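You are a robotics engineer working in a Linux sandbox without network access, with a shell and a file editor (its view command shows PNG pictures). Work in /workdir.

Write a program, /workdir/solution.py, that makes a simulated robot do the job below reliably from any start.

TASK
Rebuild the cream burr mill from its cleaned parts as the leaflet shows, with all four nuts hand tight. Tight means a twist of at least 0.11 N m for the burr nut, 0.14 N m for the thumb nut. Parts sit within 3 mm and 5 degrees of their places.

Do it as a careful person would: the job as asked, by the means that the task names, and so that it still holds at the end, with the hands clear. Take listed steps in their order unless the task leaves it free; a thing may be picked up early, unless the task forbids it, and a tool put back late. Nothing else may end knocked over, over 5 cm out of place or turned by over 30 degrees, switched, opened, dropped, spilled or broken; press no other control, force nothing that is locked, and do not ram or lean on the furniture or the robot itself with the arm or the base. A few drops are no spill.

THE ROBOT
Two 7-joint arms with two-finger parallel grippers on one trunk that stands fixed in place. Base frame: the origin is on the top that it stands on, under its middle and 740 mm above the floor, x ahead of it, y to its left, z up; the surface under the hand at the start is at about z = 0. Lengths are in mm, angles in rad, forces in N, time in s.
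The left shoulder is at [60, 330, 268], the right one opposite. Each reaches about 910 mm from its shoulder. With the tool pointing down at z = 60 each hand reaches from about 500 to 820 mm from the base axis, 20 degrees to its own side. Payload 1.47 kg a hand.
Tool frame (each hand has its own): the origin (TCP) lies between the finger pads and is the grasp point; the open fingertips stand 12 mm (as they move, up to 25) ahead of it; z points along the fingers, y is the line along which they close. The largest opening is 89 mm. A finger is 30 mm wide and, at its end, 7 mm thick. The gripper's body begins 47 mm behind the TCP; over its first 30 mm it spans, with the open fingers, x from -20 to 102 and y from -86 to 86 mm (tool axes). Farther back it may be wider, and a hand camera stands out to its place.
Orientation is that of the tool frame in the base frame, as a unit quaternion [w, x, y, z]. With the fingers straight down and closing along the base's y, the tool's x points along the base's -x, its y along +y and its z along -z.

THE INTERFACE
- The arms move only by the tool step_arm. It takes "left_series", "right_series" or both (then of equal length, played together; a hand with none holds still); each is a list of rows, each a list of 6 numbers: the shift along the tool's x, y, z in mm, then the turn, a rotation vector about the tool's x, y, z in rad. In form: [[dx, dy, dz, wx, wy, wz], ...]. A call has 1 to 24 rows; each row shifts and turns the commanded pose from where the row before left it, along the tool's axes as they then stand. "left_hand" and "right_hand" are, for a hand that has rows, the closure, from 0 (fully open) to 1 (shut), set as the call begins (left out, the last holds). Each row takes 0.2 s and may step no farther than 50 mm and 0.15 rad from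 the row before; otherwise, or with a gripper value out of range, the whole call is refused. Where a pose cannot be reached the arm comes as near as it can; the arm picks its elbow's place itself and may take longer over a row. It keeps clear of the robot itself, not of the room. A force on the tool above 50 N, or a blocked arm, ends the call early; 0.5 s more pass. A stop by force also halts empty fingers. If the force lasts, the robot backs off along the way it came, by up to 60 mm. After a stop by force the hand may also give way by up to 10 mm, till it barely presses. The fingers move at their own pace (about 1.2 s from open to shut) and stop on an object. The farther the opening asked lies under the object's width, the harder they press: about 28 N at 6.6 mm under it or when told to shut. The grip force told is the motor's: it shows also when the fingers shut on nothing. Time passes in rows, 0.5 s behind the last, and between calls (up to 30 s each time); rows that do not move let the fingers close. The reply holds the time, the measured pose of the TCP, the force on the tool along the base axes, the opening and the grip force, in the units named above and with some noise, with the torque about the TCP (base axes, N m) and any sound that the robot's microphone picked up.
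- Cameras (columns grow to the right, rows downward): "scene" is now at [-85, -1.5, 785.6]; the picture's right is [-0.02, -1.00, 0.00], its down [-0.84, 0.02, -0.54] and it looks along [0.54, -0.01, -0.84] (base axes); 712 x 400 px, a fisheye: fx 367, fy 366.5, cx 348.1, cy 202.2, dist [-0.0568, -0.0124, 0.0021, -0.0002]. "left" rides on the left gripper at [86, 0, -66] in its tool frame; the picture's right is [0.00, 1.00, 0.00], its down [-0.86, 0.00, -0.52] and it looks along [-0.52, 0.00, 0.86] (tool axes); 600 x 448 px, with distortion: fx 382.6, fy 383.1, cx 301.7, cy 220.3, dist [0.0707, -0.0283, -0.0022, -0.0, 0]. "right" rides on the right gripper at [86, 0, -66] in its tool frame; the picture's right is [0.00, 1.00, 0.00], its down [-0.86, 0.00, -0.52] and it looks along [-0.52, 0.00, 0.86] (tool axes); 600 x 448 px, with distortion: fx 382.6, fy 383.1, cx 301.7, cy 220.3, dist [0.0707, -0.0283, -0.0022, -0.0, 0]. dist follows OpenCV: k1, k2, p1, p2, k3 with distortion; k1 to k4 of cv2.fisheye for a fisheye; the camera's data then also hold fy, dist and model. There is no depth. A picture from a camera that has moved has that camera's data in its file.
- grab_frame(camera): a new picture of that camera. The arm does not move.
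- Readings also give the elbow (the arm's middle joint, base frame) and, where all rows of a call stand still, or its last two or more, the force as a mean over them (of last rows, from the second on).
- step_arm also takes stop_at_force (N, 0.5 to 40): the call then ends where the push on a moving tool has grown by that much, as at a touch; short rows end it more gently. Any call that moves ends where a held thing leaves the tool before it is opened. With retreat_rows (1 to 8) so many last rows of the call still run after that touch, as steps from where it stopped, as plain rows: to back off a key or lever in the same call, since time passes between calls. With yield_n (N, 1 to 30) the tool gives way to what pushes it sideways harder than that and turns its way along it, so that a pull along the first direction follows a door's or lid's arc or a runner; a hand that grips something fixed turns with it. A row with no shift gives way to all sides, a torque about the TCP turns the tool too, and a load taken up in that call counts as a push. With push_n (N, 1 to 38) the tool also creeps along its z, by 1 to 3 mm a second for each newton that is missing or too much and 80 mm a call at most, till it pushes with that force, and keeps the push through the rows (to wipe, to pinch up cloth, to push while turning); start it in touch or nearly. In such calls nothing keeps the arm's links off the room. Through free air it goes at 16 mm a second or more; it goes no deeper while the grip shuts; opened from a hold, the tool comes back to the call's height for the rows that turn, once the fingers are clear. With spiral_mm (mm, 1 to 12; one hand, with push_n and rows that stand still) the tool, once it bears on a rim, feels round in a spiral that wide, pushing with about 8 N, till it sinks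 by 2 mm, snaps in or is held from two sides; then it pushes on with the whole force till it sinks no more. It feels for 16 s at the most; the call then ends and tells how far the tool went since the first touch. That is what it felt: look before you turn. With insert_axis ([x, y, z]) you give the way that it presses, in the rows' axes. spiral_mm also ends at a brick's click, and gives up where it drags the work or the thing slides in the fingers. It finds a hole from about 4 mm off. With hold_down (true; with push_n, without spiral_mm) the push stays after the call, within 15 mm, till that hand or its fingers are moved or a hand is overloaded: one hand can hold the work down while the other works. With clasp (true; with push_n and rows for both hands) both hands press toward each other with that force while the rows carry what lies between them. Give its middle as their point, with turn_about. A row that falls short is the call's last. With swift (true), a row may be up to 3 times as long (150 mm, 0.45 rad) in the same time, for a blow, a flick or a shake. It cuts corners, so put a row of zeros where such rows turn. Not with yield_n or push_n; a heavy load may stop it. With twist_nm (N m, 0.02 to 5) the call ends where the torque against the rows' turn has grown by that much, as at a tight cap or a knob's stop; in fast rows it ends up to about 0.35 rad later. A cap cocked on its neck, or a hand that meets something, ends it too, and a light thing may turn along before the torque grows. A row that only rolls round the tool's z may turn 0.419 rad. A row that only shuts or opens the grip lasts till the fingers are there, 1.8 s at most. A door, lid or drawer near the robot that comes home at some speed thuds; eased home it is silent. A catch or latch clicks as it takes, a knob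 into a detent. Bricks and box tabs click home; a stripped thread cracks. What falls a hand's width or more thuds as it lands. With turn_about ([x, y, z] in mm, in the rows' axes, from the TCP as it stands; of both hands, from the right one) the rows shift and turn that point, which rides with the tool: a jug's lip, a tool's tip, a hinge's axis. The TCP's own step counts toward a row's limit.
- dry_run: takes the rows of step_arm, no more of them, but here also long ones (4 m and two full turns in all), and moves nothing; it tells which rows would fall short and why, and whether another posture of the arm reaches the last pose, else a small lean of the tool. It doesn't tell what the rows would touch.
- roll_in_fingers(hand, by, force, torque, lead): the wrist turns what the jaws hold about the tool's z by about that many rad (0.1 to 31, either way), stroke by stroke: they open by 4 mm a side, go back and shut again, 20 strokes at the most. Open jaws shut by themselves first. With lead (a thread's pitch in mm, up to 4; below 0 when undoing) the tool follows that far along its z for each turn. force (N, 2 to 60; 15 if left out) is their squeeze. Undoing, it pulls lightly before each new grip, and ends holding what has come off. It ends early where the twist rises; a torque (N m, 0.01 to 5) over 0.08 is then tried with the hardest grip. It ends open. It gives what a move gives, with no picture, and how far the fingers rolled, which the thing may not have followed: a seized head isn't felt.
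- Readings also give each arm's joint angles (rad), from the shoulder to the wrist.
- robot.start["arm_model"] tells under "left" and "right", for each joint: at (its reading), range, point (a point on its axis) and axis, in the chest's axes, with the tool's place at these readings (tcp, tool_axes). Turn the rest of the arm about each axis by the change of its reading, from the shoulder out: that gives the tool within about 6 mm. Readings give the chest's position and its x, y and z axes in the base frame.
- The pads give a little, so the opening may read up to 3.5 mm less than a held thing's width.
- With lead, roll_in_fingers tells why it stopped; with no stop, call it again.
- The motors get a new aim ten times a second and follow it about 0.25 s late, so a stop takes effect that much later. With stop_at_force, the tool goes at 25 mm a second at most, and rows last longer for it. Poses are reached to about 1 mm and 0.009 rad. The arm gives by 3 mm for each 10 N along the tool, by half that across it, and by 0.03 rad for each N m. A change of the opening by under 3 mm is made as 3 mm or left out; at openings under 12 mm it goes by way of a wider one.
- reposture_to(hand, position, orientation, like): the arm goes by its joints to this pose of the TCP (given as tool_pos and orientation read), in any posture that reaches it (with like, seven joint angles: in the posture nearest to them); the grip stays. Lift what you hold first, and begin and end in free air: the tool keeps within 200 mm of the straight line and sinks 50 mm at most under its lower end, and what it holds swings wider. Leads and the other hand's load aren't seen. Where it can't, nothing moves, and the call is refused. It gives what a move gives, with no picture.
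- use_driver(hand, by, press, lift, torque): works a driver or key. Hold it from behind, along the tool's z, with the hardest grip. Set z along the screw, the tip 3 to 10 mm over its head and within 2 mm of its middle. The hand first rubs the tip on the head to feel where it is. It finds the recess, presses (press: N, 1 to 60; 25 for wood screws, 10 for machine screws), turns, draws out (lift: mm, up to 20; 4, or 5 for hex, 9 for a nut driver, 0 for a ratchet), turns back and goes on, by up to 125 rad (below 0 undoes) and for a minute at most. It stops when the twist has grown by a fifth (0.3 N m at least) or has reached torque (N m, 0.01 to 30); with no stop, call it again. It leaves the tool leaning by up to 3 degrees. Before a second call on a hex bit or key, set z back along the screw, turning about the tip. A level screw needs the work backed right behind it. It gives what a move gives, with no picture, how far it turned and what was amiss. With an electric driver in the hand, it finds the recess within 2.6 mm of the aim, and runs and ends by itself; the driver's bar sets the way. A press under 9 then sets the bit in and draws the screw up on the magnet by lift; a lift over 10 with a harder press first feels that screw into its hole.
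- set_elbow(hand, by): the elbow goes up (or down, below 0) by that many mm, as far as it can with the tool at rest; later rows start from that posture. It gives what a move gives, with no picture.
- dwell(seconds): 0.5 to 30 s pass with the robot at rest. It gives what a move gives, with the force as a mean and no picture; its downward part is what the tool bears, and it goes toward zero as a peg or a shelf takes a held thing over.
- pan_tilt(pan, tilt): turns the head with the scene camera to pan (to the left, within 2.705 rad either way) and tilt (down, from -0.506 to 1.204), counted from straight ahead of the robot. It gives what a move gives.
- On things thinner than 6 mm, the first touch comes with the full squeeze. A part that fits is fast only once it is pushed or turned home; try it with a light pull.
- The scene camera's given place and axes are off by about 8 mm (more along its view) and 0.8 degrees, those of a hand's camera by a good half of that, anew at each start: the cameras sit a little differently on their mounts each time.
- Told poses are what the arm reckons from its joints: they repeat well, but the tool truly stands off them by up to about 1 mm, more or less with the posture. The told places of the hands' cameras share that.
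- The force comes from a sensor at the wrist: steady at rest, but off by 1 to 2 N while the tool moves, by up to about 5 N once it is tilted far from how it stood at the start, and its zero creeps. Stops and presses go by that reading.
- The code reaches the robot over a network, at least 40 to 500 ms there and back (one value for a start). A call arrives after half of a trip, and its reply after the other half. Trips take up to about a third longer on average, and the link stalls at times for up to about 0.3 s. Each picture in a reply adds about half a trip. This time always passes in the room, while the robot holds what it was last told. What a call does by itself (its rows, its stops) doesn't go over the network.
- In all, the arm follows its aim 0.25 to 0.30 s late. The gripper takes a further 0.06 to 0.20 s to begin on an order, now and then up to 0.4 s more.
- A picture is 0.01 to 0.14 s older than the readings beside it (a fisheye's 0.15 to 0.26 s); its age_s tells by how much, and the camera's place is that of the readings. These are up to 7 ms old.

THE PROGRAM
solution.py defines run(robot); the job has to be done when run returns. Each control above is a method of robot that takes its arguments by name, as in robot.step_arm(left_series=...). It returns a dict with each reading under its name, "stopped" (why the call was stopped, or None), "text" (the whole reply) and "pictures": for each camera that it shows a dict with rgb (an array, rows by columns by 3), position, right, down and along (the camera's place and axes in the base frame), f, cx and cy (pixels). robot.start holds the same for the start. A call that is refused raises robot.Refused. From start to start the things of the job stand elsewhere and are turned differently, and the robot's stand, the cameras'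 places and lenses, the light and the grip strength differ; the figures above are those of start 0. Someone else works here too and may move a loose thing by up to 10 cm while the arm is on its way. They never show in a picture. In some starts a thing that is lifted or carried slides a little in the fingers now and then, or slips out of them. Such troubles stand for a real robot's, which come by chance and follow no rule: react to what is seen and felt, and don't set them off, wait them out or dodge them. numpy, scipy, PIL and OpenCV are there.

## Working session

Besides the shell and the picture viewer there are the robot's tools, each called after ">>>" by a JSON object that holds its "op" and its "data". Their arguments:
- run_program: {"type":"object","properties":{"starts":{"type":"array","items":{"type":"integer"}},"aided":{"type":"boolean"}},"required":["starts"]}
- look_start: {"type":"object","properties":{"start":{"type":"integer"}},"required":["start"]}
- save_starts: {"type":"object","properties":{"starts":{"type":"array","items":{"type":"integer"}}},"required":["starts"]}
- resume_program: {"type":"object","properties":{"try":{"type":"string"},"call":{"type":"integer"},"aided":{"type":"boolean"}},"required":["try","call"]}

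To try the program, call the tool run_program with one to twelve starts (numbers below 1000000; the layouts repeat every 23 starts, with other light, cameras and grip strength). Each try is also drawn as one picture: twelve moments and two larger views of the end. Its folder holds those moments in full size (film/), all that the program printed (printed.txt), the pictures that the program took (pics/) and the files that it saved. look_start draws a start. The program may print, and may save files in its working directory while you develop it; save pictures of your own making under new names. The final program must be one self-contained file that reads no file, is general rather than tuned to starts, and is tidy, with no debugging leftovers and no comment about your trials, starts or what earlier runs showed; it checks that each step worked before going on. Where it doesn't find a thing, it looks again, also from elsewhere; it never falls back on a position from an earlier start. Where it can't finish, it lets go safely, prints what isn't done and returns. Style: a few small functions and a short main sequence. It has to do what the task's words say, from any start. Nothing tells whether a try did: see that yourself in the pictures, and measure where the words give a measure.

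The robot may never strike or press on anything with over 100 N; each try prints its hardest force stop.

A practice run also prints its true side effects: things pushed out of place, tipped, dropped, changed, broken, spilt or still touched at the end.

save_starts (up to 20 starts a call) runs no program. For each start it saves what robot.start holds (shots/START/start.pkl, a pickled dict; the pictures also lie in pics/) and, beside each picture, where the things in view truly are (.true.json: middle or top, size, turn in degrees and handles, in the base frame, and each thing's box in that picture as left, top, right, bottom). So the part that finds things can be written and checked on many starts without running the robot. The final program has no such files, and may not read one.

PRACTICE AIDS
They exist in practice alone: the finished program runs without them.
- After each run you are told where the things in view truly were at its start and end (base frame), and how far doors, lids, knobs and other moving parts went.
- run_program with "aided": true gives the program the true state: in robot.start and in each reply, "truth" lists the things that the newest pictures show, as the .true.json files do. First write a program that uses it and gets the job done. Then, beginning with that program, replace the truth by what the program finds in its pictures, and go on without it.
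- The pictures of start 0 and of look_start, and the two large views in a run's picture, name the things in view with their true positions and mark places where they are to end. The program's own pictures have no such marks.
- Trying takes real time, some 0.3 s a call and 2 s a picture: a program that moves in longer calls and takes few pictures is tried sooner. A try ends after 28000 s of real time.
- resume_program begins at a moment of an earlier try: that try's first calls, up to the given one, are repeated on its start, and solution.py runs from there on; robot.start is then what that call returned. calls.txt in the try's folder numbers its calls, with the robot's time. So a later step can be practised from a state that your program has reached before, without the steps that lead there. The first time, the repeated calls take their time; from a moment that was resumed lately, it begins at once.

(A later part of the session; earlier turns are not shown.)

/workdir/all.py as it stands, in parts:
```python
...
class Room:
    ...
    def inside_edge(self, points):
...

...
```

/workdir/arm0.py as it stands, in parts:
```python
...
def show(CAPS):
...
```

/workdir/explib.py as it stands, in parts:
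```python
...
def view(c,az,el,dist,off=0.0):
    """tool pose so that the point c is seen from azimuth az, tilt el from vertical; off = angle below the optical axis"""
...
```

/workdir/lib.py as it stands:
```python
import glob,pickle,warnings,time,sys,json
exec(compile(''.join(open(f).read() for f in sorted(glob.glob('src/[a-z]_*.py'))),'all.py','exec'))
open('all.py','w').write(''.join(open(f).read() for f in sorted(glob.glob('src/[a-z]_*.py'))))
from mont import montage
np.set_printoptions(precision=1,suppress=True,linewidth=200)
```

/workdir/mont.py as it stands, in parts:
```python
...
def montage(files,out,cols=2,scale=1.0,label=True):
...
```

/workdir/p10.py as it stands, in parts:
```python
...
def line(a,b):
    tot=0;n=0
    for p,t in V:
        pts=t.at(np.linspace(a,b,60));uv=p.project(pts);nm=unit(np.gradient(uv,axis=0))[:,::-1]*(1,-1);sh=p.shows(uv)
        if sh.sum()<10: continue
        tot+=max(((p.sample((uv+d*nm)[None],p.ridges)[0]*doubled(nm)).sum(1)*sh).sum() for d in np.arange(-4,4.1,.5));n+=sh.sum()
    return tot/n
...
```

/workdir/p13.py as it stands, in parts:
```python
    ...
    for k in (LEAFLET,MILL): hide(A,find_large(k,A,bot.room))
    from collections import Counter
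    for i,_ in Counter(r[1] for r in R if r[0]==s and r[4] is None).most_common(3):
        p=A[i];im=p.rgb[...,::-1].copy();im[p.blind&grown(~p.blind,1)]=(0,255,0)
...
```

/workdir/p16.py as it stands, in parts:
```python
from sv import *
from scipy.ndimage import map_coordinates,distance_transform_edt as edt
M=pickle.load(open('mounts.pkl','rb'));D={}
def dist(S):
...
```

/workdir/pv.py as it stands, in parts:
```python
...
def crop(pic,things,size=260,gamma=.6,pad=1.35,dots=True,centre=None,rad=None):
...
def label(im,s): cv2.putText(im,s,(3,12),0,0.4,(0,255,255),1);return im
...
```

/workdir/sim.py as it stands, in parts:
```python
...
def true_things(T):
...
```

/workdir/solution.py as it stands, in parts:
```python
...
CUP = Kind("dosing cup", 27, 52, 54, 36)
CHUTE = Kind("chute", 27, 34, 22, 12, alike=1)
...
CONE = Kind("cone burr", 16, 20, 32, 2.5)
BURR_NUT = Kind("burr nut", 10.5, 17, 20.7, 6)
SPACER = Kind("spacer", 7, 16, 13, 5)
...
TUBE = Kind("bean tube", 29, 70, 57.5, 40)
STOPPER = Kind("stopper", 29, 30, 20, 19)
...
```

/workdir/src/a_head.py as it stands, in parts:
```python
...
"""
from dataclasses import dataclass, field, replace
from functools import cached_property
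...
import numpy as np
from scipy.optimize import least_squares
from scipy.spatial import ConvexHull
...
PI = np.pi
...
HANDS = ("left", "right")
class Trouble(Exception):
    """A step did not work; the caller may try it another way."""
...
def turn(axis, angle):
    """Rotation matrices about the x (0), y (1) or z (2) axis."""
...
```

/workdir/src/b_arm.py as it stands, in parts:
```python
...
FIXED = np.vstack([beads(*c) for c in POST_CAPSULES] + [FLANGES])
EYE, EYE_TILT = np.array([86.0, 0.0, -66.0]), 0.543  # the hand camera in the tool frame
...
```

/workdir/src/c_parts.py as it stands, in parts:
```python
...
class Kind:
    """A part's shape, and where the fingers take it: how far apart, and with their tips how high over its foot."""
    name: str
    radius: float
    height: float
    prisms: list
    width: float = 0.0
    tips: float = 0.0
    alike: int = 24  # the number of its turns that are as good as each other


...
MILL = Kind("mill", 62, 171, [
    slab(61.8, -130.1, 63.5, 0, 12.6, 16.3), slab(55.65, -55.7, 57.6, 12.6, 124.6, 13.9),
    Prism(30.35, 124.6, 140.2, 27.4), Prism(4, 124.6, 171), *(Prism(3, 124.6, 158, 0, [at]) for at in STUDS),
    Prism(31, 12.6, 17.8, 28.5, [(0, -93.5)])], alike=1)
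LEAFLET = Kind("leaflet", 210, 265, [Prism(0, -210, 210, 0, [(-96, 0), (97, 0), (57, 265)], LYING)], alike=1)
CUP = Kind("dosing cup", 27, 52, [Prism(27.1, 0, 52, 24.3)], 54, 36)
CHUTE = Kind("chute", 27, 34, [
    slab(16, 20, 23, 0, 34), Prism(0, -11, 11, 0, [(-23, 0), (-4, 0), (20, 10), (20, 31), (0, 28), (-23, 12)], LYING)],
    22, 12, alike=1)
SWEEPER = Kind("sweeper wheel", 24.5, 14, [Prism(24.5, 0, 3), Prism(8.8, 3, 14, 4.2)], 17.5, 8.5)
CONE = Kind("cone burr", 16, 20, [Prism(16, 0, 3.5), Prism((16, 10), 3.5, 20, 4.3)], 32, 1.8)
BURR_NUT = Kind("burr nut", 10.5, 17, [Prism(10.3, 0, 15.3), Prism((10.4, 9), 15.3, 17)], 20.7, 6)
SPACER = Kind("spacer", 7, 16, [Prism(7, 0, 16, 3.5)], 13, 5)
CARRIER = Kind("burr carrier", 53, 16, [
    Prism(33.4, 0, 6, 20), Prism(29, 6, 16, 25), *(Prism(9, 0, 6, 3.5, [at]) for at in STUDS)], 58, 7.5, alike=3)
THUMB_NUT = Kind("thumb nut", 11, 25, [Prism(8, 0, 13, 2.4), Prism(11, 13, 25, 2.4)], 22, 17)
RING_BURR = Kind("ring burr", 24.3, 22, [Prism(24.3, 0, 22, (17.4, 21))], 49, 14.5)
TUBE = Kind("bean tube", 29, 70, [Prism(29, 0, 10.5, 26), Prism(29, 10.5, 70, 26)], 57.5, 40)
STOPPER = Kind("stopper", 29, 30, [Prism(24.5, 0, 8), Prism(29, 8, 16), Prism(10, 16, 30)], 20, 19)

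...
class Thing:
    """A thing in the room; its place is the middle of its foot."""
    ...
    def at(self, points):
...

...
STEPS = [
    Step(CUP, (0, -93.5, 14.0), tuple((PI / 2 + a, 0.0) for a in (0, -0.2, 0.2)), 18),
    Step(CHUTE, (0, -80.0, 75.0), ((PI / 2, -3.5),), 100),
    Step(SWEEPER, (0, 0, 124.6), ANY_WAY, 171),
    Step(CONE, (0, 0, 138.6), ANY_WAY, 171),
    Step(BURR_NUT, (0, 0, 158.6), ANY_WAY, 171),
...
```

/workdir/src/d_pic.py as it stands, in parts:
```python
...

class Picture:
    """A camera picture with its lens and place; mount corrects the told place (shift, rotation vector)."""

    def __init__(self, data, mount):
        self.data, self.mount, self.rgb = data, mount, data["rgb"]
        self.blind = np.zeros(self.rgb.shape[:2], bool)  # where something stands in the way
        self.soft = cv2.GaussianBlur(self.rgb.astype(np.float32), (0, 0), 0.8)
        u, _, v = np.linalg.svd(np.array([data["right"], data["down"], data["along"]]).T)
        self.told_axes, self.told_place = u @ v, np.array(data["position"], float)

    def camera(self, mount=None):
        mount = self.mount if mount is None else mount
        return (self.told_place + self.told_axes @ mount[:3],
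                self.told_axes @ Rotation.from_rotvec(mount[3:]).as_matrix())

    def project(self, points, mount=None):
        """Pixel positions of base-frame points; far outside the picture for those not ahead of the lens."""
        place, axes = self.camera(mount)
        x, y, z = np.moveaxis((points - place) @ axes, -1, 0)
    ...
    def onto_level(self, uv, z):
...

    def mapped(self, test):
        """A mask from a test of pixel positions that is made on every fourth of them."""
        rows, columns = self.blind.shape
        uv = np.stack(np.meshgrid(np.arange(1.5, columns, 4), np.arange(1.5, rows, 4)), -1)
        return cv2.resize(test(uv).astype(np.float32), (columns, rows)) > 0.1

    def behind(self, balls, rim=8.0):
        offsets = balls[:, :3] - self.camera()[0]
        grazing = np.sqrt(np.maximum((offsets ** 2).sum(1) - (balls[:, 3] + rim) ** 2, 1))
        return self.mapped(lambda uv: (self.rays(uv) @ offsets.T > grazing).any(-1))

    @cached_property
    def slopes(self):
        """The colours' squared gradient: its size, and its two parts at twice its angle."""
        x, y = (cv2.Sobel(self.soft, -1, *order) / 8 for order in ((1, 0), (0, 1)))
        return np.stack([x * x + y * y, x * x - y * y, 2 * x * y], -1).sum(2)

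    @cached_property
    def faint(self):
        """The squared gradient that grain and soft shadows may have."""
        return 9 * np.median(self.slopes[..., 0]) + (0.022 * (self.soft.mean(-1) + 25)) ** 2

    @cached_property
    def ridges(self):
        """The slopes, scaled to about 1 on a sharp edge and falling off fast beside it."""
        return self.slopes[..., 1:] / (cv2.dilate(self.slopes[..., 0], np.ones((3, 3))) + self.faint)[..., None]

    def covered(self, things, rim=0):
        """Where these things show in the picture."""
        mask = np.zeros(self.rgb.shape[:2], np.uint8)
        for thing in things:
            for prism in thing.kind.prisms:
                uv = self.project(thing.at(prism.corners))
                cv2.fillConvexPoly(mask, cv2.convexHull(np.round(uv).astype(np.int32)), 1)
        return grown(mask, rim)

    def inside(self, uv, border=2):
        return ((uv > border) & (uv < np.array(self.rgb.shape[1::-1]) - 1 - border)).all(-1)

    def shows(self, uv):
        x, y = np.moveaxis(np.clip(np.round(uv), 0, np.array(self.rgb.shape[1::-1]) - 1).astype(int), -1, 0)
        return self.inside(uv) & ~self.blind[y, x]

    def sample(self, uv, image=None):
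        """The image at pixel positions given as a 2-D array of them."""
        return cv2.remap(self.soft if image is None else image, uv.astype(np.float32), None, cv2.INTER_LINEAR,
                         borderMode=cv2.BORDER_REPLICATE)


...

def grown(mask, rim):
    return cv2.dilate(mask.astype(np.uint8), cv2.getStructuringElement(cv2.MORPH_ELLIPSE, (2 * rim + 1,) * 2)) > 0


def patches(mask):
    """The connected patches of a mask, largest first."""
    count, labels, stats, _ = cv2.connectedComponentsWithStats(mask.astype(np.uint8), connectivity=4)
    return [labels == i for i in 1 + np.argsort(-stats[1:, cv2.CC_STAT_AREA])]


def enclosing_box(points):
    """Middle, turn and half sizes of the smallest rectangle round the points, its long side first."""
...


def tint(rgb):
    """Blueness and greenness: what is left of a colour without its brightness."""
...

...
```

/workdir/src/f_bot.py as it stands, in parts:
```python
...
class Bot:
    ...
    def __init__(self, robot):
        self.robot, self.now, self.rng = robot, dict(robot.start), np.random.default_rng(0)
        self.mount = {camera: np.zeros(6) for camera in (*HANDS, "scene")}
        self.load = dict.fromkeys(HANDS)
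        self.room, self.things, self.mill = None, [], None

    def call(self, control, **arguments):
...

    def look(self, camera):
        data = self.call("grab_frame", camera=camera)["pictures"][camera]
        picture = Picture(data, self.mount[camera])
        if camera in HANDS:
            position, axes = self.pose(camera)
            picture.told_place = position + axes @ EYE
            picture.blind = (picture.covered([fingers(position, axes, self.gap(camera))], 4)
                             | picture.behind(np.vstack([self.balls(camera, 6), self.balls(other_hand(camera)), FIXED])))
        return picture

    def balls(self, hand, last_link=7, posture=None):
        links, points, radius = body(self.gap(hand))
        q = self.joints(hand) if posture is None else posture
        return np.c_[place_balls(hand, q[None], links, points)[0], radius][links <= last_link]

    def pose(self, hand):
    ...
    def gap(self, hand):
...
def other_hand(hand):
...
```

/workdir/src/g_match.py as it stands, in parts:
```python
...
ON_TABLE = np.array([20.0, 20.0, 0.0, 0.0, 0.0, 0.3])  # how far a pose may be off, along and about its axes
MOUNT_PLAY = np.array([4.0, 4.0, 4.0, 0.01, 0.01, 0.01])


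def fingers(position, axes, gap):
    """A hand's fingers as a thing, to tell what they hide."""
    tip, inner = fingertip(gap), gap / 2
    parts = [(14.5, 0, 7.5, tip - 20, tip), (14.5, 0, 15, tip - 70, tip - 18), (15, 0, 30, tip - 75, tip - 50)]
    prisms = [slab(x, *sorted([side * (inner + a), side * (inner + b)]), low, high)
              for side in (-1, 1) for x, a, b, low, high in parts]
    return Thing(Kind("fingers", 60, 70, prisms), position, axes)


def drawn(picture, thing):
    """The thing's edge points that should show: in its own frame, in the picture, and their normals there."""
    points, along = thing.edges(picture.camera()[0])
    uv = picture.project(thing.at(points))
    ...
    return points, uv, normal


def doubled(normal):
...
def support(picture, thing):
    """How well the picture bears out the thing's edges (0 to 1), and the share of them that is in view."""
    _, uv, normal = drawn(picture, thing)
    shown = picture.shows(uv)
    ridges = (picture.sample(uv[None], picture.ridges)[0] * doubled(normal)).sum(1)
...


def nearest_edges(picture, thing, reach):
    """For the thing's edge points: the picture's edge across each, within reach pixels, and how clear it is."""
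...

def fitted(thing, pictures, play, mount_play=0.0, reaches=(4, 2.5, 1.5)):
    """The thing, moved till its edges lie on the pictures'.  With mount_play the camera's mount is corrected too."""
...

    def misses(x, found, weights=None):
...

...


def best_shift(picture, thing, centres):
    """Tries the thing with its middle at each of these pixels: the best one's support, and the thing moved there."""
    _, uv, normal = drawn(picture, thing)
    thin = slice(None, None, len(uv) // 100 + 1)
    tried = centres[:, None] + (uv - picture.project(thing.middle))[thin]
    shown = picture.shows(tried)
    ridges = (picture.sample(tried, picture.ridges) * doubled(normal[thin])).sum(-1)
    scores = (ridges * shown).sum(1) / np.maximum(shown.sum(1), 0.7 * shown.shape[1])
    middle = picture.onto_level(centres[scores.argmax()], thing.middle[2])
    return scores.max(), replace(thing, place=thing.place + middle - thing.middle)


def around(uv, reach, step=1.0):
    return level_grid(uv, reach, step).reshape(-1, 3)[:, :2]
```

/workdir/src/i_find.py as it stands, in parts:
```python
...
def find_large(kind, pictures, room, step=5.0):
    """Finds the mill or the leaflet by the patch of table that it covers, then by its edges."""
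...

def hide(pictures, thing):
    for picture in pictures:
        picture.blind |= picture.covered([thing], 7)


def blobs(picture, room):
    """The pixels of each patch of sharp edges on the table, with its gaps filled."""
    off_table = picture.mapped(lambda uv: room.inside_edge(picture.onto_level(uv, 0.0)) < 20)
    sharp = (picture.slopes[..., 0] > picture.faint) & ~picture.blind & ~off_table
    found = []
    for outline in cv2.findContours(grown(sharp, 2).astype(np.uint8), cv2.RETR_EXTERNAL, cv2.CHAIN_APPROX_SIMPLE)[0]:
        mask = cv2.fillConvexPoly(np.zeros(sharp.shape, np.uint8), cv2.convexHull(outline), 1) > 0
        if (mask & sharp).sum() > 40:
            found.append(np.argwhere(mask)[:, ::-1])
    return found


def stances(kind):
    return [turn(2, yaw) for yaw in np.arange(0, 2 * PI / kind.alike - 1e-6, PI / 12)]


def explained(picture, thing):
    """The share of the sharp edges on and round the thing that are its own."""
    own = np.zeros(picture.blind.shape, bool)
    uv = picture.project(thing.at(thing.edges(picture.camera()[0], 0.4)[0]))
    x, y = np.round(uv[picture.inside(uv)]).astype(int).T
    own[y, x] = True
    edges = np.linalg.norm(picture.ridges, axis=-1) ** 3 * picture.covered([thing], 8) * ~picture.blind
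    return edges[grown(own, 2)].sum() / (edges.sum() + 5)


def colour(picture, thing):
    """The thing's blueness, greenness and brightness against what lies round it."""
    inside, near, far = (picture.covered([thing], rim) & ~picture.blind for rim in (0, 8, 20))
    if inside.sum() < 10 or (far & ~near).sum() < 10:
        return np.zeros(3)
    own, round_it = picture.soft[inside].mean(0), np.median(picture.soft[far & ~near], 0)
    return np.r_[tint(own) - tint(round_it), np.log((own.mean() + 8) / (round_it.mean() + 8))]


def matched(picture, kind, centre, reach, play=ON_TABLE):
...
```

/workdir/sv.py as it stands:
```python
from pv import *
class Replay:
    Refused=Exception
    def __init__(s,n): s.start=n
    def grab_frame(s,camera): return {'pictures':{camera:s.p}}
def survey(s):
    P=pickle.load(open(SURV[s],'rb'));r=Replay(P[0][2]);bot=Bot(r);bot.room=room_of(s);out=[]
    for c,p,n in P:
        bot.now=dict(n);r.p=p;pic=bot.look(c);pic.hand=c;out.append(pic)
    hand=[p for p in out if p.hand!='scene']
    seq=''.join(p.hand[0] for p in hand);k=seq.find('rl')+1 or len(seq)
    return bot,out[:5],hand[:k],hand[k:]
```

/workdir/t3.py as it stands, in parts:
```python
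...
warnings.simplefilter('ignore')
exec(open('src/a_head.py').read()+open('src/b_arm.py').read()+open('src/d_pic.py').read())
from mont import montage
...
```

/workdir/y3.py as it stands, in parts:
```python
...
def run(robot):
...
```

View /workdir/v/a.png

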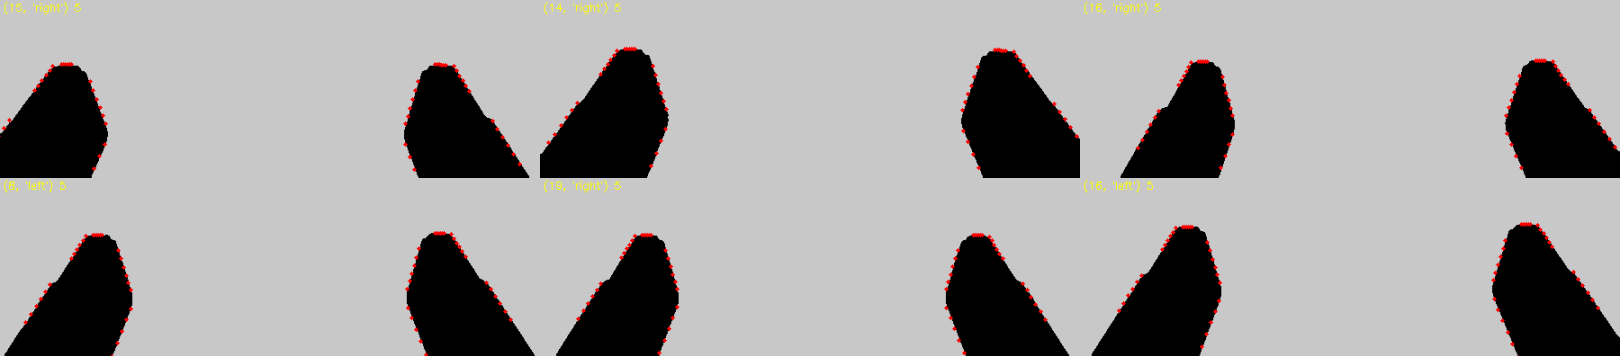

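```bash
cd /workdir && python3 - <<'E'
s=open('src/a_head.py').read()
s=s.replace("from scipy.optimize","from scipy.ndimage import map_coordinates\nfrom scipy.optimize").replace("from dataclasses","from collections import Counter\nfrom dataclasses")
open('src/a_head.py','w').write(s)

s=open('src/d_pic.py').read()
a=s.index('class Picture:');b=s.index('    def camera(self')
s=s[:a]+'''class Picture:
    """A camera picture with its lens and place; mount corrects the told place (shift, rotation vector)."""

    def __init__(self, data, mount):
        self.data, self.mount, self.rgb = data, mount, data["rgb"]
        self.blind = np.zeros(self.rgb.shape[:2], bool)  # where something stands in the way
        self.soft = cv2.GaussianBlur(self.rgb.astype(np.float32), (0, 0), 0.8)
        u, _, v = np.linalg.svd(np.array([data["right"], data["down"], data["along"]]).T)
        self.told_axes, self.told_place = u @ v, np.array(data["position"], float)

'''+s[b:]
a=s.index('def grown(');b=s.index('def patches(')
s=s[:a]+'''def distance_to(mask):
    return cv2.distanceTransform((mask == 0).astype(np.uint8), cv2.DIST_L2, 5)


def grown(mask, rim):
    return distance_to(mask) <= rim


'''+s[b:]
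open('src/d_pic.py','w').write(s)

s=open('src/g_match.py').read()
s=s.replace('''MOUNT_PLAY = np.array([4.0, 4.0, 4.0, 0.01, 0.01, 0.01])
''','''MOUNT_PLAY = np.array([3.0, 3.0, 4.5, 0.005, 0.005, 0.005])
FINGER_OUTLINE = np.array([  # straight pieces of an open finger's outline as its camera sees it, in the tool frame
    [(15, 52.15, -1), (15, 52.15, 7)], [(15, 47.7, 9.5), (15, 50.3, 9.5)],
    [(-9, 44.4, 9.16), (9, 44.4, 9.16)], [(-14, 44.4, -10), (-14, 44.4, 6)]])
''')
s=s.replace('''    parts = [(14.5, 0, 7.5, tip - 20, tip), (14.5, 0, 15, tip - 70, tip - 18), (15, 0, 30, tip - 75, tip - 50)]''','''    parts = [(15, 0, 8, tip - 70, tip - 1), (11, 0, 14.5, tip - 70, tip - 12), (15, 0, 30, tip - 75, tip - 50)]''')
s=s.replace('''def drawn(picture, thing):''','''def mount_from_fingers(pictures, position, axes):
    """How a hand's camera sits on its mount, from the dark outline that its open fingers leave in all its pictures."""
    light = np.max([p.soft.mean(-1) for p in pictures], 0)
    dark = light < np.percentile(light[-120:], [8, 55]) @ (0.6, 0.4)
    outside = cv2.GaussianBlur(np.where(dark, 0.5 - distance_to(~dark), distance_to(dark) - 0.5), (0, 0), 1)
    points = np.linspace(FINGER_OUTLINE[:, 0], FINGER_OUTLINE[:, 1], 8).reshape(-1, 3)
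    points = position + np.vstack([points, points * (1, -1, 1)]) @ axes.T

    def misses(x):
        return np.r_[map_coordinates(outside, pictures[-1].project(points, x * MOUNT_PLAY).T[::-1], order=1, mode="nearest"), x]

    fit = least_squares(misses, np.zeros(6), loss="soft_l1")
    if np.percentile(np.abs(fit.fun[:-6]), 85) > 1.2:
        raise Trouble("the fingers do not show clearly")
    return fit.x * MOUNT_PLAY


def drawn(picture, thing):''')
a=s.index('def fitted(');b=s.index('def best_shift(')
s=s[:a]+'''def fitted(thing, pictures, play, reaches=(4, 2.5, 1.5)):
    """The thing, moved till its edges lie on the pictures'."""
    scale = np.r_[play[:5], play[5] * (thing.kind.alike < 24)]
    free, x = np.diag(scale)[scale > 0], np.zeros((scale > 0).sum())

    def misses(x, found):
        moved = thing.moved(x @ free)
        return np.concatenate([((p.project(moved.at(points)) - uv) * normal).sum(1)
                               for p, (points, uv, normal, _) in zip(pictures, found)])

    for reach in reaches:
        found = [nearest_edges(p, thing.moved(x @ free), reach) for p in pictures]
        miss, clear = misses(x, found), np.concatenate([f[3] for f in found])
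        slope = np.stack([misses(x + 0.01 * step, found) - miss for step in np.eye(len(x))], 1) / 0.01
        step = np.zeros(len(x))
        for _ in range(6):
            weighted = slope.T * clear / (1 + ((miss + slope @ step) / (0.4 * reach)) ** 2) * 0.3
            step = -np.linalg.solve(weighted @ slope + np.eye(len(x)), weighted @ miss + x)
        x += step
    return thing.moved(x @ free)


'''+s[b:]
open('src/g_match.py','w').write(s)

s=open('src/f_bot.py').read()
a=s.index('    def look(self');b=s.index('    def balls(')
s=s[:a]+'''    def look(self, camera):
        data = self.call("grab_frame", camera=camera)["pictures"][camera]
        if camera not in HANDS:
            return Picture(data, np.zeros(6))
        robot = np.vstack([self.balls(camera, 6), self.balls(other_hand(camera)), FIXED])
        return HandPicture(data, self.mount[camera], *self.pose(camera), self.gap(camera), robot)

'''+s[b:]
s=s.replace('self.mount = {camera: np.zeros(6) for camera in (*HANDS, "scene")}','self.mount = {hand: np.zeros(6) for hand in HANDS}')
open('src/f_bot.py','w').write(s)

s=open('src/g_match.py').read()
s=s.replace('''def mount_from_fingers(pictures, position, axes):''','''class HandPicture(Picture):
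    """A picture by a hand's camera; it is blind where the fingers or the robot's other parts (as balls) show."""

    def __init__(self, data, mount, position, axes, gap, robot):
        super().__init__(data, mount)
        self.told_place, self.fingers, self.robot = position + axes @ EYE, fingers(position, axes, gap), robot

    @cached_property
    def blind(self):
        return self.covered([self.fingers], 5) | self.behind(self.robot)


def mount_from_fingers(pictures):''').replace("points = position + np.vstack([points, points * (1, -1, 1)]) @ axes.T","points = pictures[-1].fingers.at(np.vstack([points, points * (1, -1, 1)]))")
open('src/g_match.py','w').write(s)
s=open('src/d_pic.py').read()
s=s.replace('''        self.blind = np.zeros(self.rgb.shape[:2], bool)  # where something stands in the way
''','').replace('''    @cached_property
    def slopes(self):''','''    @cached_property
    def blind(self):
        """Where something stands in the way."""
        return np.zeros(self.rgb.shape[:2], bool)

    @cached_property
    def slopes(self):''').replace("rows, columns = self.blind.shape","rows, columns = self.rgb.shape[:2]")
open('src/d_pic.py','w').write(s)

s=open('src/c_parts.py').read()
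s=s.replace('''    width: float = 0.0
''','''    colour: tuple = ()  # its blueness, greenness and brightness against the table's
    width: float = 0.0
''')
for a,b in [("], 54, 36)","], (-0.22, 0, 0.08), 54, 36)"),("    22, 12, alike=1)","    (-0.96, -0.36, -0.47), 22, 12, alike=1)"),("], 17.5, 8.5)","], (-0.26, 0, 0.19), 17.5, 8.5)"),
("], 32, 1.8)","], (-0.09, 0, -0.32), 32, 1.8)"),("], 20.7, 6)","], (-0.83, -0.31, -0.43), 20.7, 6)"),("], 13, 5)","], (-0.62, 0.11, -0.3), 13, 5)"),
("], 58, 7.5, alike=3)","],\n    (-0.09, 0, -0.62), 58, 7.5, alike=3)"),("], 22, 17)","], (-0.18, 0, 0.1), 22, 17)"),("], 49, 14.5)","], (-0.05, 0, -0.39), 49, 14.5)"),
("], 57.5, 40)","], (-0.14, 0, -0.42), 57.5, 40)"),("], 20, 19)","], (-0.47, -0.04, -0.5), 20, 19)")]:
    assert a in s,a
    s=s.replace(a,b)
open('src/c_parts.py','w').write(s)

s=open('src/i_find.py').read()
s=s[:s.index('def hide(')]+'''def hide(pictures, thing):
    for picture in pictures:
        picture.blind |= picture.covered([thing], 8)


def blobs(picture, room):
    """A mask for each patch of sharp edges on the table, with its gaps filled."""
    blind = picture.blind | picture.mapped(lambda uv: room.inside_edge(picture.onto_level(uv, 0.0)) < 20)
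    sharp, clear = (picture.slopes[..., 0] > picture.faint) & ~blind, ~grown(blind, 7)
    outlines = cv2.findContours(grown(sharp, 2).astype(np.uint8), cv2.RETR_EXTERNAL, cv2.CHAIN_APPROX_SIMPLE)[0]
    masks = (cv2.fillConvexPoly(np.zeros(sharp.shape, np.uint8), cv2.convexHull(o), 1) > 0 for o in outlines if len(o) > 10)
    return [mask for mask in masks if (mask & sharp & clear).sum() > 50]


def explained(picture, thing, region):
    """The share of the sharp edges in a region that are the thing's own."""
    own = np.zeros(region.shape, bool)
    uv = picture.project(thing.at(thing.edges(picture.camera()[0], 0.4)[0]))
    x, y = np.round(uv[picture.inside(uv)]).astype(int).T
    own[y, x] = True
    region = region & ~picture.blind
    edges = np.linalg.norm(picture.ridges[region], axis=-1) ** 3
    return edges[grown(own, 2)[region]].sum() / (edges.sum() + 5)


def colour_match(picture, thing):
    """How well (0 to 1) the colour where the thing shows is that of its kind."""
    away = np.where(picture.blind, np.inf, distance_to(picture.covered([thing])))
    own, round_it = picture.soft[away == 0], picture.soft[(away > 8) & (away < 20)]
    if min(len(own), len(round_it)) < 10:
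        return 0.0
    own, round_it, usual = own.mean(0), np.median(round_it, 0), np.array(thing.kind.colour)
    colour = np.r_[tint(own) - tint(round_it), np.log((own.mean() + 8) / (round_it.mean() + 8))]
    return np.exp(-0.5 * (((colour - usual) / ((0.08, 0.05, 0.45) + np.abs(usual) * (0.35, 0.25, 0))) ** 2).sum())


def matched(picture, kind, blob):
    """The kind standing where it best fits a blob, and how well (0 to 1) it does."""
    centre, _, half = enclosing_box(np.argwhere(blob)[:, ::-1])
    thing = Thing(kind, picture.onto_level(centre, kind.height / 2) * (1, 1, 0))
    if not 0.4 < picture.covered([thing], 4).sum() / blob.sum() + 0.3 * (half[0] > 45) < 3 or colour_match(picture, thing) < 0.002:
        return 0.0, thing
    centres = around(centre, np.clip(half[0] / 2, 6, 16))
    tries = [best_shift(picture, replace(thing, axes=turn(2, yaw)), centres)
             for yaw in np.arange(24 // kind.alike) * PI / 12]
    thing = fitted(max(tries, key=lambda t: t[0])[1], [picture], ON_TABLE, reaches=(2.5, 1.5))
    edges, shown = support(picture, thing)
    return edges * min(shown / 0.8, 1) * explained(picture, thing, blob) * colour_match(picture, thing), thing


def in_view(picture, thing):
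    return picture.shows(picture.project(thing.at(np.vstack([p.corners for p in thing.kind.prisms])))).mean()


def apart(a, b):
    return np.linalg.norm((a.place - b.place)[:2])


def find_parts(pictures, room, wanted, known):
    """The best matches for the wanted kinds (a Counter) that do not stand where a known thing does."""
    sightings = [(*matched(p, kind, blob), p) for p in pictures for blob in blobs(p, room) for kind in wanted]
    sightings, rated = [s for s in sightings if s[0] > 0.06], []
    for _, thing, _ in sightings:
        same = [(score, t) for score, t, _ in sightings if t.kind is thing.kind and apart(t, thing) < 10]
        chances = max(len(same), sum(in_view(p, thing) > 0.8 for p in pictures))
        scores, things = zip(*same)
        place = np.average([t.place for t in things], 0, np.square(scores))
        rated.append((sum(scores) / (chances + 0.3), replace(things[np.argmax(scores)], place=place)))
    found = []
    for score, thing in sorted(rated, key=lambda r: -r[0]):
        free = all(apart(thing, t) > 0.6 * (t.kind.radius + thing.kind.radius) for t in known + found)
        if score > 0.11 and free and sum(t.kind is thing.kind for t in found) < wanted[thing.kind]:
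            thing.score = score
            found.append(thing)
    return found
'''
open('src/i_find.py','w').write(s)
E
cat >> sv.py <<'E'
def calibrated(s):
    bot,sc,A,B=survey(s)
    for h in HANDS:
        st=Picture(pickle.load(open(f'shots/{s}/start.pkl','rb'))['pictures'][h],np.zeros(6))
        try: bot.mount[h][:]=mount_from_fingers([st]+[p for p in A+B if p.hand==h])
        except Trouble as e: print(s,h,e)
    return bot,sc,A,B
E
cat > p11.py <<'E'
from sv import *
from multiprocessing import Pool
def one(s):
    cv2.setNumThreads(1)
    bot,sc,A,B=calibrated(s);T=true_things(DB[s]);line=f'{s:2d}'
    for S in (A,B):
        if len(S)<7: continue
        t0=time.time();big=[]
        for k in (LEAFLET,MILL): big.append(find_large(k,S,bot.room));hide(S,big[-1])
        F=find_parts(S,bot.room,Counter(st.kind for st in STEPS),[])
        err=[min(apart(f,t) for t in T if t.kind is f.kind) for f in big+F]
        miss=[t.kind.name for t in T[:] if t.kind not in(MILL,LEAFLET) and not any(f.kind is t.kind and apart(f,t)<12 for f in F)]
        w=min(F,key=lambda f:f.score)
        line+=f' | l{err[0]:.0f} m{err[1]:.0f} n{len(F)} max{max(err[2:]):.0f} {w.kind.name[:6]}{w.score:.2f} {miss or ""} {time.time()-t0:.0f}s'
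    print(line,flush=True)
if __name__=='__main__': Pool(2).map(one,[s for s in range(23) if s!=18],1)
E
export OMP_NUM_THREADS=1 OPENBLAS_NUM_THREADS=1; python3 p11.py
```

```text
 1 | l2 m2 n15 max4 bean t0.16  15s
0 right the fingers do not show clearly
 0 | l8 m2 n14 max10 thumb 0.13 ['dosing cup'] 19s
 3 | l1 m0 n15 max3 dosing0.16  21s | l0 m1 n15 max3 spacer0.12  16s
 2 | l2 m2 n14 max5 thumb 0.20 ['spacer'] 21s | l2 m3 n14 max5 dosing0.18 ['spacer'] 20s
 4 | l1 m1 n15 max2 dosing0.13  19s | l1 m1 n15 max4 thumb 0.16  17s
5 left the fingers do not show clearly
 5 | l3 m1 n14 max3 dosing0.16 ['cone burr'] 23s | l2 m1 n13 max3 burr c0.22 ['cone burr', 'stopper'] 27s
6 left the fingers do not show clearly
 6 | l6 m0 n15 max12 bean t0.16 ['burr nut'] 26s | l8 m0 n15 max9 thumb 0.12  24s
 7 | l4 m1 n15 max5 thumb 0.20  21s | l3 m2 n14 max140 bean t0.19 ['dosing cup', 'bean tube'] 20s
9 right the fingers do not show clearly
 9 | l3 m4 n15 max11 thumb 0.15  19s | l2 m4 n15 max9 dosing0.14  16s
 8 | l2 m2 n15 max2 thumb 0.21  21s | l3 m1 n15 max2 thumb 0.22  21s
10 | l6 m4 n15 max5 bean t0.18  19s | l4 m2 n15 max5 thumb 0.17  16s
11 | l3 m3 n14 max5 thumb 0.20 ['burr nut'] 23s | l1 m3 n13 max5 thumb 0.15 ['chute', 'burr nut'] 19s
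12 | l2 m2 n15 max4 thumb 0.13  18s | l2 m2 n15 max4 burr c0.15  17s
13 | l1 m1 n14 max2 bean t0.19 ['chute'] 17s | l1 m1 n15 max2 thumb 0.21  20s
14 | l3 m3 n15 max4 chute0.15  14s | l3 m3 n15 max3 chute0.18  18s
15 | l1 m2 n15 max4 dosing0.13  18s | l1 m2 n15 max3 dosing0.16  23s
16 | l3 m2 n15 max4 thumb 0.17  16s | l2 m1 n15 max3 thumb 0.21  22s
17 | l2 m2 n15 max7 thumb 0.20  22s | l1 m1 n15 max5 burr c0.19  23s
19 | l2 m1 n15 max4 thumb 0.15  21s | l3 m1 n15 max4 thumb 0.18  20s
20 left the fingers do not show clearly
20 right the fingers do not show clearly
20 | l5 m3 n14 max7 dosing0.11 ['bean tube'] 25s | l6 m1 n14 max12 bean t0.12 ['chute', 'spacer'] 21s
21 left the fingers do not show clearly
21 | l5 m4 n14 max7 stoppe0.14 ['spacer'] 26s | l3 m2 n15 max9 stoppe0.14  18s
22 right the fingers do not show clearly
22 | l5 m1 n15 max7 thumb 0.15  26s | l4 m0 n15 max4 stoppe0.18  20s
```

```bash
cd /workdir && cat > p17.py <<'E'
from sv import *
import lib
real=lib.least_squares;last=[]
def ls(*a,**k): r=real(*a,**k);last.append(r);return r
lib.least_squares=ls;A_=[];ims=[]
for s in range(23):
    if s==18: continue
    bot,sc,A,B=survey(s)
    for h in HANDS:
        S=[p for p in A+B if p.hand==h]
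        try: mount_from_fingers(S)
        except Trouble:
            r=last[-1];print(s,h,len(S),r.x*MOUNT_PLAY*[1,1,1,1e3,1e3,1e3],r.fun[:-6].reshape(2,8,4).mean(1).ravel())
            light=np.max([p.soft.mean(-1) for p in S],0);lo,hi=np.percentile(light[-120:],[8,55]);dark=light<lo*.6+hi*.4
            im=np.dstack([light,light,np.maximum(light,dark*255)]).astype(np.uint8);ims.append(im[260:])
        else: A_.append(last[-1].fun[:-6].reshape(2,8,4).mean(0))
np.set_printoptions(precision=2);print(np.mean(A_,0).T)
montage(ims[:6],'v/a.png',3,.9)
E
python3 p17.py
```

```text
0 right 8 [-0.1 -0.7 -0.6  0.  -0.2  0.2] [ 13.4  12.5  -0.9  -5.   27.3  18.2 -12.4 -19.4]
4 right 18 [ 0.4 -1.3 -0.5  0.9  0.2  0.8] [ 27.4  17.1 -13.6 -19.8   8.9  13.2   3.1  -2. ]
5 left 17 [ 2.   0.7 -2.4 -0.7  1.7 -2.2] [ 0.3  3.2  2.  -0.8 -0.3 -2.9 -1.4  1.2]
6 left 17 [ 2.8  2.5 -3.  -1.4 -2.   0.8] [  0.2  -9.2 -10.8  -0.6   0.1  -9.6 -11.6  -0.2]
9 right 3 [ 0.8 -2.   3.8  5.  -1.2 -0.7] [ 0.5  2.9  1.6 -1.9 -1.1 -1.4 -0.6 -1.4]
15 right 18 [ 4.8 -2.7  9.6 -1.7 -3.2  2.4] [-0.6 -0.7 -0.2 -2.1 -0.3  1.4  0.8 -3.9]
20 right 8 [ 0.5  0.3 -0.2  0.  -0.2  0. ] [ -0.6  -9.7 -15.1  -0.2   0.2  -9.1 -14.2  -0.1]
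21 left 11 [0. 0. 0. 0. 0. 0.] [  1.9  -6.7 -19.1  -4.5  -9.2 -18.5  -7.2   7.8]
[[-0.04 -0.03 -0.01  0.01 -0.    0.02  0.03  0.03]
 [ 0.05  0.06  0.06  0.05  0.03  0.03  0.03  0.03]
 [ 0.08  0.07  0.04  0.01 -0.03 -0.04 -0.05 -0.1 ]
 [-1.18 -0.13  0.09  0.12  0.11  0.12  0.13  0.16]]
```

```bash
cd /workdir && python3 - <<'E'
s=open('src/g_match.py').read()
s=s.replace("light = np.max([p.soft.mean(-1) for p in pictures], 0)","light = np.percentile([p.soft.mean(-1) for p in pictures], 75, 0)")
s=s.replace("distance_to(dark) - 0.5), (0, 0), 1)","distance_to(dark) - 0.5).astype(float), (0, 0), 1)").replace("(-14, 44.4, -10)","(-14, 44.4, -6)")
open('src/g_match.py','w').write(s)
E
python3 p17.py
```

```text
[[-0.02 -0.   -0.02 -0.    0.01  0.02  0.04  0.06]
 [ 0.05  0.05  0.04  0.03  0.03  0.03  0.02  0.02]
 [ 0.07  0.04  0.01 -0.02 -0.06 -0.09 -0.12 -0.13]
 [-0.11  0.02  0.09  0.09  0.09  0.1   0.09  0.1 ]]Traceback (most recent call last):
  File "/workdir/p17.py", line 18, in <module>
    montage(ims[:6],'v/a.png',3,.9)
    ~~~~~~~^^^^^^^^^^^^^^^^^^^^^^^^
  File "/workdir/mont.py", line 5, in montage
    h=max(i.shape[0] for i in ims); w=max(i.shape[1] for i in ims)
ValueError: max() iterable argument is empty
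```

```bash
cd /workdir && cat > p18.py <<'E'
from sv import *
ims=[]
for s in range(23):
    if s==18: continue
    bot,sc,A,B=calibrated(s);T=true_things(DB[s])
    for n,S in enumerate((A,B)):
        if len(S)<7: continue
        for t in T:
            if t.kind in (MILL,LEAFLET): hide(S,t)
        for t in T:
            if t.kind in (MILL,LEAFLET): continue
            v=sorted((in_view(p,t) for p in S),reverse=True)
            if v[0]<.9: print(s,n,t.kind.name,t.place[:2],np.round(v[:3],2).tolist(),end='; ')
import cProfile,pstats
bot,sc,A,B=calibrated(7);T=true_things(DB[7])
for t in T:
    if t.kind in (MILL,LEAFLET): hide(B,t)
cProfile.run('F=find_parts(B,bot.room,Counter(st.kind for st in STEPS),[])','/tmp/prof');pstats.Stats('/tmp/prof').sort_stats('cumtime').print_stats(16)
for t in T:
    if t.kind in (CUP,TUBE):
        for p in B:
            for b in blobs(p,bot.room):
                uv=p.project(t.middle)
                if p.inside(uv) and b[int(uv[1]),int(uv[0])]:
                    r=[matched(p,k,b) for k in (CUP,TUBE)]
                    print(t.kind.name,[(round(s,2),np.round([*support(p,f),explained(p,f,b),colour_match(p,f)],2).tolist()) for s,f in r]);ims.append(crop(p,[t],200,dots=False))
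montage(ims,'v/a.png',8,1)
E
python3 p18.py | grep -v '^$' | sed 's/np.float[0-9]*//g' | cut -c1-1500
```

```text
1 0 chute [  51. -231.] [0.85, 0.4, 0.0]; 6 0 bean tube [289. 695.] [0.9, 0.87, 0.34]; 11 1 chute [239. -12.] [0.2, 0.15, 0.0]; 20 1 dosing cup [410. 274.] [0.88, 0.85, 0.76]; Wed Dec 30 23:52:32 2026    /tmp/prof
         2624623 function calls (2618447 primitive calls) in 17.186 seconds
   Ordered by: cumulative time
   List reduced from 259 to 16 due to restriction <16>
   ncalls  tottime  percall  cumtime  percall filename:lineno(function)
        1    0.000    0.000   17.186   17.186 {built-in method builtins.exec}
        1    0.000    0.000   17.186   17.186 <string>:1(<module>)
        1    0.008    0.008   17.186   17.186 all.py:1033(find_parts)
      616    0.044    0.000   16.536    0.027 all.py:1011(matched)
     1384    1.191    0.001    8.063    0.006 all.py:875(best_shift)
     2441    0.142    0.000    4.076    0.002 all.py:471(distance_to)
     2441    3.904    0.002    3.904    0.002 {distanceTransform}
    61385    3.599    0.000    3.599    0.000 {method 'reduce' of 'numpy.ufunc' objects}
      725    0.639    0.001    3.551    0.005 all.py:1000(colour_match)
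     3757    0.426    0.000    3.159    0.001 all.py:450(shows)
     1716    0.046    0.000    2.880    0.002 all.py:475(grown)
     1341    0.025    0.000    2.587    0.002 all.py:438(covered)
     2431    0.047    0.000    2.463    0.001 all.py:818(drawn)
     2780    0.064    0.000    2.176    0.001 all.py:313(edges)
     4106    0.533    0.000    1.913    0.000 all.py:447(inside)
    11430    0.012    0.000    1.799    0.000 {method 'sum' of 'numpy.ndarray' objects}
dosing cup [((0.21), [0.49, 0.88, 0.58, 0.75]), ((0.17), [0.33, 0.88, 0.57, 0.9])]
dosing cup [((0.18), [0.54, 0.78, 0.48, 0.72]), ((0.28), [0.44, 0.82, 0.67, 0.96])]
bean tube [((0.04), [0.36, 0.9, 0.33, 0.35]), ((0.24), [0.56, 0.84, 0.58, 0.73])]
bean tube [((0.07), [0.32, 0.75, 0.65, 0.36]), ((0.06), [0.19, 0.7, 0.37, 0.91])]
```

```bash
cd /workdir && cat > p18.py <<'E'
from sv import *
ims=[]
for s,n,K in ((2,0,SPACER),(5,0,CONE),(11,0,BURR_NUT),(13,0,CHUTE),(0,0,CUP),(20,0,TUBE),(7,1,CUP),(5,1,STOPPER)):
    bot,sc,A,B=calibrated(s);T=true_things(DB[s]);S=(A,B)[n]
    for t in T:
        if t.kind in (MILL,LEAFLET): hide(S,t)
    out=[]
    for t in T:
        if t.kind is K:
            o=[]
            for p in S:
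                if in_view(p,t)<.6: continue
                uv=p.project(t.middle);b=[b for b in blobs(p,bot.room) if p.inside(uv) and b[int(uv[1]),int(uv[0])]]
                if b:
                    b=b[0];sc_,f=matched(p,K,b);im=p.rgb.copy();p.rgb[b&grown(~b,1)]=(255,0,0);c=crop(p,[f],200,pad=2.2,centre=t.middle);p.rgb[:]=im
                    o.append((sc_,f'{sc_:.2f} '+' '.join(f'{v:.2f}'[1:] for v in [*support(p,f),explained(p,f,b),colour_match(p,f)]),c))
                else: o.append((0,'noblob',crop(p,[t],200,pad=2.2,dots=False)))
            out.append(o)
    for sc_,l,c in min(out,key=lambda o:np.mean([x[0] for x in o]))[:4]: ims.append(label(c,f'{s} '+l))
montage(ims,'v/a.png',8,1)
E
python3 p18.py
```

```text
(no output)
```

View /workdir/v/a.png

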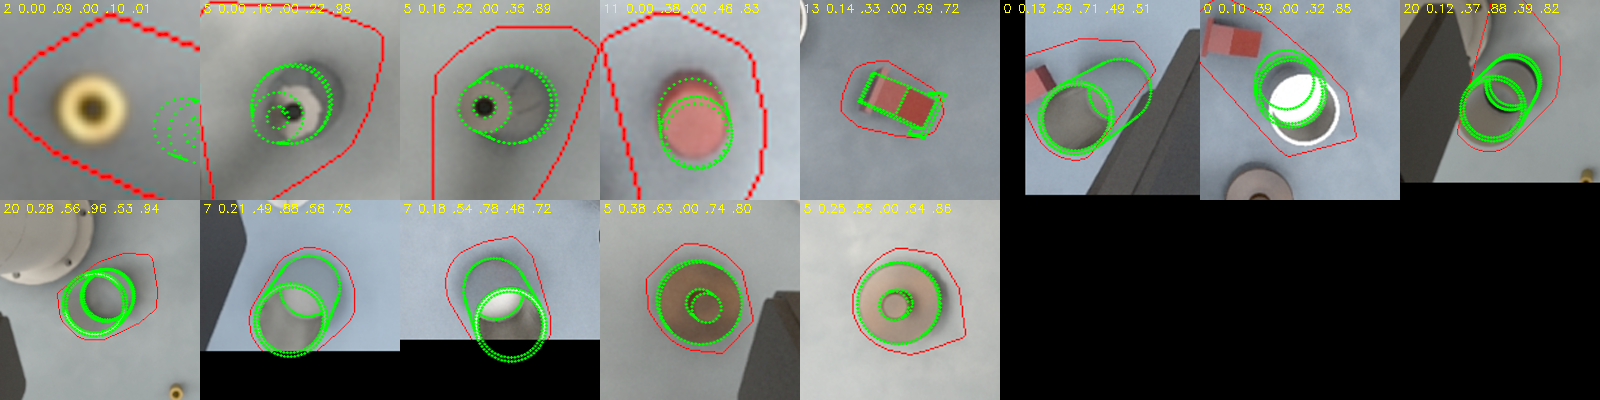

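```bash
cd /workdir && python3 - <<'E'
s=open('src/a_head.py').read()
s=s.replace("import least_squares","import least_squares, linear_sum_assignment")
open('src/a_head.py','w').write(s)
s=open('src/d_pic.py').read()
s=s.replace('''        x, y = (cv2.Sobel(self.soft, -1, *order) / 8 for order in ((1, 0), (0, 1)))
        return np.stack([x * x + y * y, x * x - y * y, 2 * x * y], -1).sum(2)
''','''        return squared_slopes(self.soft)
''').replace('''        """The colours' squared gradient: its size, and its two parts at twice its angle."""
''','')
s=s.replace('''class Picture:''','''def squared_slopes(image):
    """The colours' squared gradient: its size, and its two parts at twice its angle."""
    x, y = (cv2.Sobel(image, -1, *order) / 8 for order in ((1, 0), (0, 1)))
    return np.stack([x * x + y * y, x * x - y * y, 2 * x * y], -1).sum(2)


class Picture:''')
s=s.replace('''    def covered(self, things, rim=0):''','''    def sharp(self):
        """Where there are edges that blurring would weaken, as it does not those of shadows."""
        blurred = squared_slopes(cv2.GaussianBlur(self.soft, (0, 0), 2.5))[..., 0]
        return self.slopes[..., 0] > 0.7 * self.faint + 2 * blurred

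    def covered(self, things, rim=0):''')
s=s.replace("        return grown(mask, rim)\n","        return grown(mask, rim) if rim else mask > 0\n")
a=s.index('    def inside(self');b=s.index('    def sample(self')
s=s[:a]+'''    def shows(self, uv):
        """Whether these pixel positions lie in the picture and not where it is blind."""
        clear = np.pad(~self.blind[3:-3, 3:-3], 3).view(np.uint8)
        flat = np.reshape(uv, (-1, *np.shape(uv)[-2:]) if np.ndim(uv) > 1 else (1, 1, 2)).astype(np.float32)
        return cv2.remap(clear, flat, None, cv2.INTER_NEAREST).reshape(np.shape(uv)[:-1]) > 0

'''+s[b:]
s=s.replace("picture.inside(uv)","picture.shows(uv)").replace("p.inside(uv)","p.shows(uv)")
open('src/d_pic.py','w').write(s)
s=open('src/g_match.py').read()
a=s.index('def best_shift(');b=s.index('def around(')
s=s[:a]+'''def best_shift(picture, thing, centres):
    """Tries the thing with its middle at each of these pixels: the best one's support, and the thing moved there."""
    _, uv, normal = drawn(picture, thing)
    thin = slice(None, None, len(uv) // 100 + 1)
    tried = centres[:, None].astype(np.float32) + (uv - picture.project(thing.middle))[thin].astype(np.float32)
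    shown = picture.shows(tried)
    scores = np.einsum("ijk,jk,ij->i", picture.sample(tried, picture.ridges), doubled(normal[thin]), shown)
    scores /= np.maximum(shown.sum(1), 0.7 * shown.shape[1])
    middle = picture.onto_level(centres[scores.argmax()], thing.middle[2])
    return scores.max(), replace(thing, place=thing.place + middle - thing.middle)


'''+s[b:]
open('src/g_match.py','w').write(s)
s=open('src/i_find.py').read()
s=s.replace("sharp, clear = (picture.slopes[..., 0] > picture.faint) & ~blind, ~grown(blind, 7)","sharp, clear = picture.sharp() & ~blind, ~grown(blind, 6)").replace("grown(sharp, 2)","grown(sharp, 3)").replace(".sum() > 50]",".sum() > 30]").replace("uv[picture.inside(uv)]","uv[picture.shows(uv)]")
a=s.index('def matched(');b=s.index('def in_view(')
s=s[:a]+'''def matched(picture, kind, blob):
    """The kind standing where it best fits a blob, and how well (0 to 1) it does."""
    pixels = np.argwhere(blob)[:, ::-1]
    thing = Thing(kind, picture.onto_level(pixels.mean(0), kind.height / 2) * (1, 1, 0))
    size = picture.covered([thing]).sum() / len(pixels)
    if not 0.04 < size < 2.5 or size > 0.4 and colour_match(picture, thing) < 0.002:
        return 0.0, thing
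    centres = pixels[(pixels.sum(1) % 2 == 0) & (distance_to(~blob)[blob] > min(0.3 * np.sqrt(size * len(pixels)), 12) - 3)]
    centres = np.vstack([centres[::len(centres) // 2000 + 1], pixels.mean(0)])
    tries = [best_shift(picture, replace(thing, axes=turn(2, yaw)), centres) for yaw in np.arange(24 // kind.alike) * PI / 12]
    tries = [fitted(t, [picture], ON_TABLE, reaches=(2.5, 1.5)) for _, t in sorted(tries, key=lambda t: -t[0])[:3]]
    thing = max(tries, key=lambda t: support(picture, t)[0])
    edges, shown = support(picture, thing)
    return edges * min(shown / 0.8, 1) * explained(picture, thing, blob) * colour_match(picture, thing), thing


'''+s[b:]
a=s.index('    found = []\n    for score, thing in sorted(rated')
s=s[:a]+'''    sites = []
    for score, thing in sorted(rated, key=lambda r: -r[0]):
        if not any(overlap(thing, t) for t in known):
            site = next((site for site in sites if overlap(thing, site["first"])), None)
            if site is None:
                sites.append(site := {"first": thing})
            site.setdefault(thing.kind, (score, thing))
            thing.score = score
    slots = list(wanted.elements())
    scores = np.array([[site.get(kind, (0,))[0] for kind in slots] for site in sites]).reshape(-1, len(slots))
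    return [sites[i][slots[j]][1] for i, j in zip(*linear_sum_assignment(-scores)) if scores[i, j] > 0.11]
'''
s=s.replace('''def find_parts(''','''def overlap(a, b):
    return apart(a, b) < 0.6 * (a.kind.radius + b.kind.radius)


def find_parts(''')
open('src/i_find.py','w').write(s)
E
export OMP_NUM_THREADS=1 OPENBLAS_NUM_THREADS=1; python3 p11.py
```

```text
 0 | l3 m0 n15 max3 thumb 0.15  10s
 1 | l1 m1 n15 max3 thumb 0.22  11s
 2 | l6 m2 n15 max5 spacer0.15  13s | l2 m3 n14 max5 dosing0.23 ['spacer'] 12s
 3 | l1 m0 n15 max2 thumb 0.19  14s | l0 m1 n15 max3 spacer0.15  11s
 4 | l1 m0 n15 max5 dosing0.14  13s | l1 m1 n15 max3 thumb 0.15  11s
 5 | l2 m1 n15 max4 dosing0.15  12s | l2 m1 n15 max3 burr c0.20  13s
 6 | l3 m0 n15 max2 thumb 0.21  15s | l1 m0 n15 max3 thumb 0.14  13s
 7 | l5 m1 n15 max5 thumb 0.20  13s | l3 m2 n15 max6 dosing0.21  13s
 9 | l3 m1 n15 max5 dosing0.20  12s | l2 m1 n15 max5 dosing0.18  11s
 8 | l1 m2 n15 max3 thumb 0.23  14s | l2 m1 n15 max2 thumb 0.26  15s
10 | l6 m1 n15 max5 spacer0.22  14s | l4 m2 n15 max4 thumb 0.17  11s
11 | l3 m2 n15 max5 thumb 0.22  15s | l1 m2 n14 max5 thumb 0.15 ['chute'] 13s
12 | l2 m2 n15 max3 thumb 0.14  15s | l2 m2 n15 max5 burr c0.17  14s
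13 | l1 m2 n15 max2 bean t0.19  14s | l1 m2 n15 max2 thumb 0.22  17s
14 | l2 m3 n15 max3 dosing0.20  11s | l2 m2 n15 max3 chute0.15  13s
15 | l4 m3 n15 max5 thumb 0.22  14s | l0 m2 n15 max4 thumb 0.23  18s
16 | l3 m1 n15 max5 thumb 0.20  13s | l2 m1 n15 max3 thumb 0.21  16s
17 | l3 m1 n15 max6 thumb 0.21  15s | l2 m1 n15 max5 thumb 0.22  13s
19 | l1 m0 n15 max4 thumb 0.16  14s | l3 m0 n15 max3 thumb 0.18  13s
20 | l3 m2 n15 max5 thumb 0.14  13s | l4 m1 n15 max4 thumb 0.18  12s
21 | l8 m1 n15 max4 thumb 0.21  13s | l2 m1 n15 max4 burr c0.20  9s
22 | l1 m1 n15 max3 thumb 0.26  15s | l0 m1 n15 max2 stoppe0.25  11s
```

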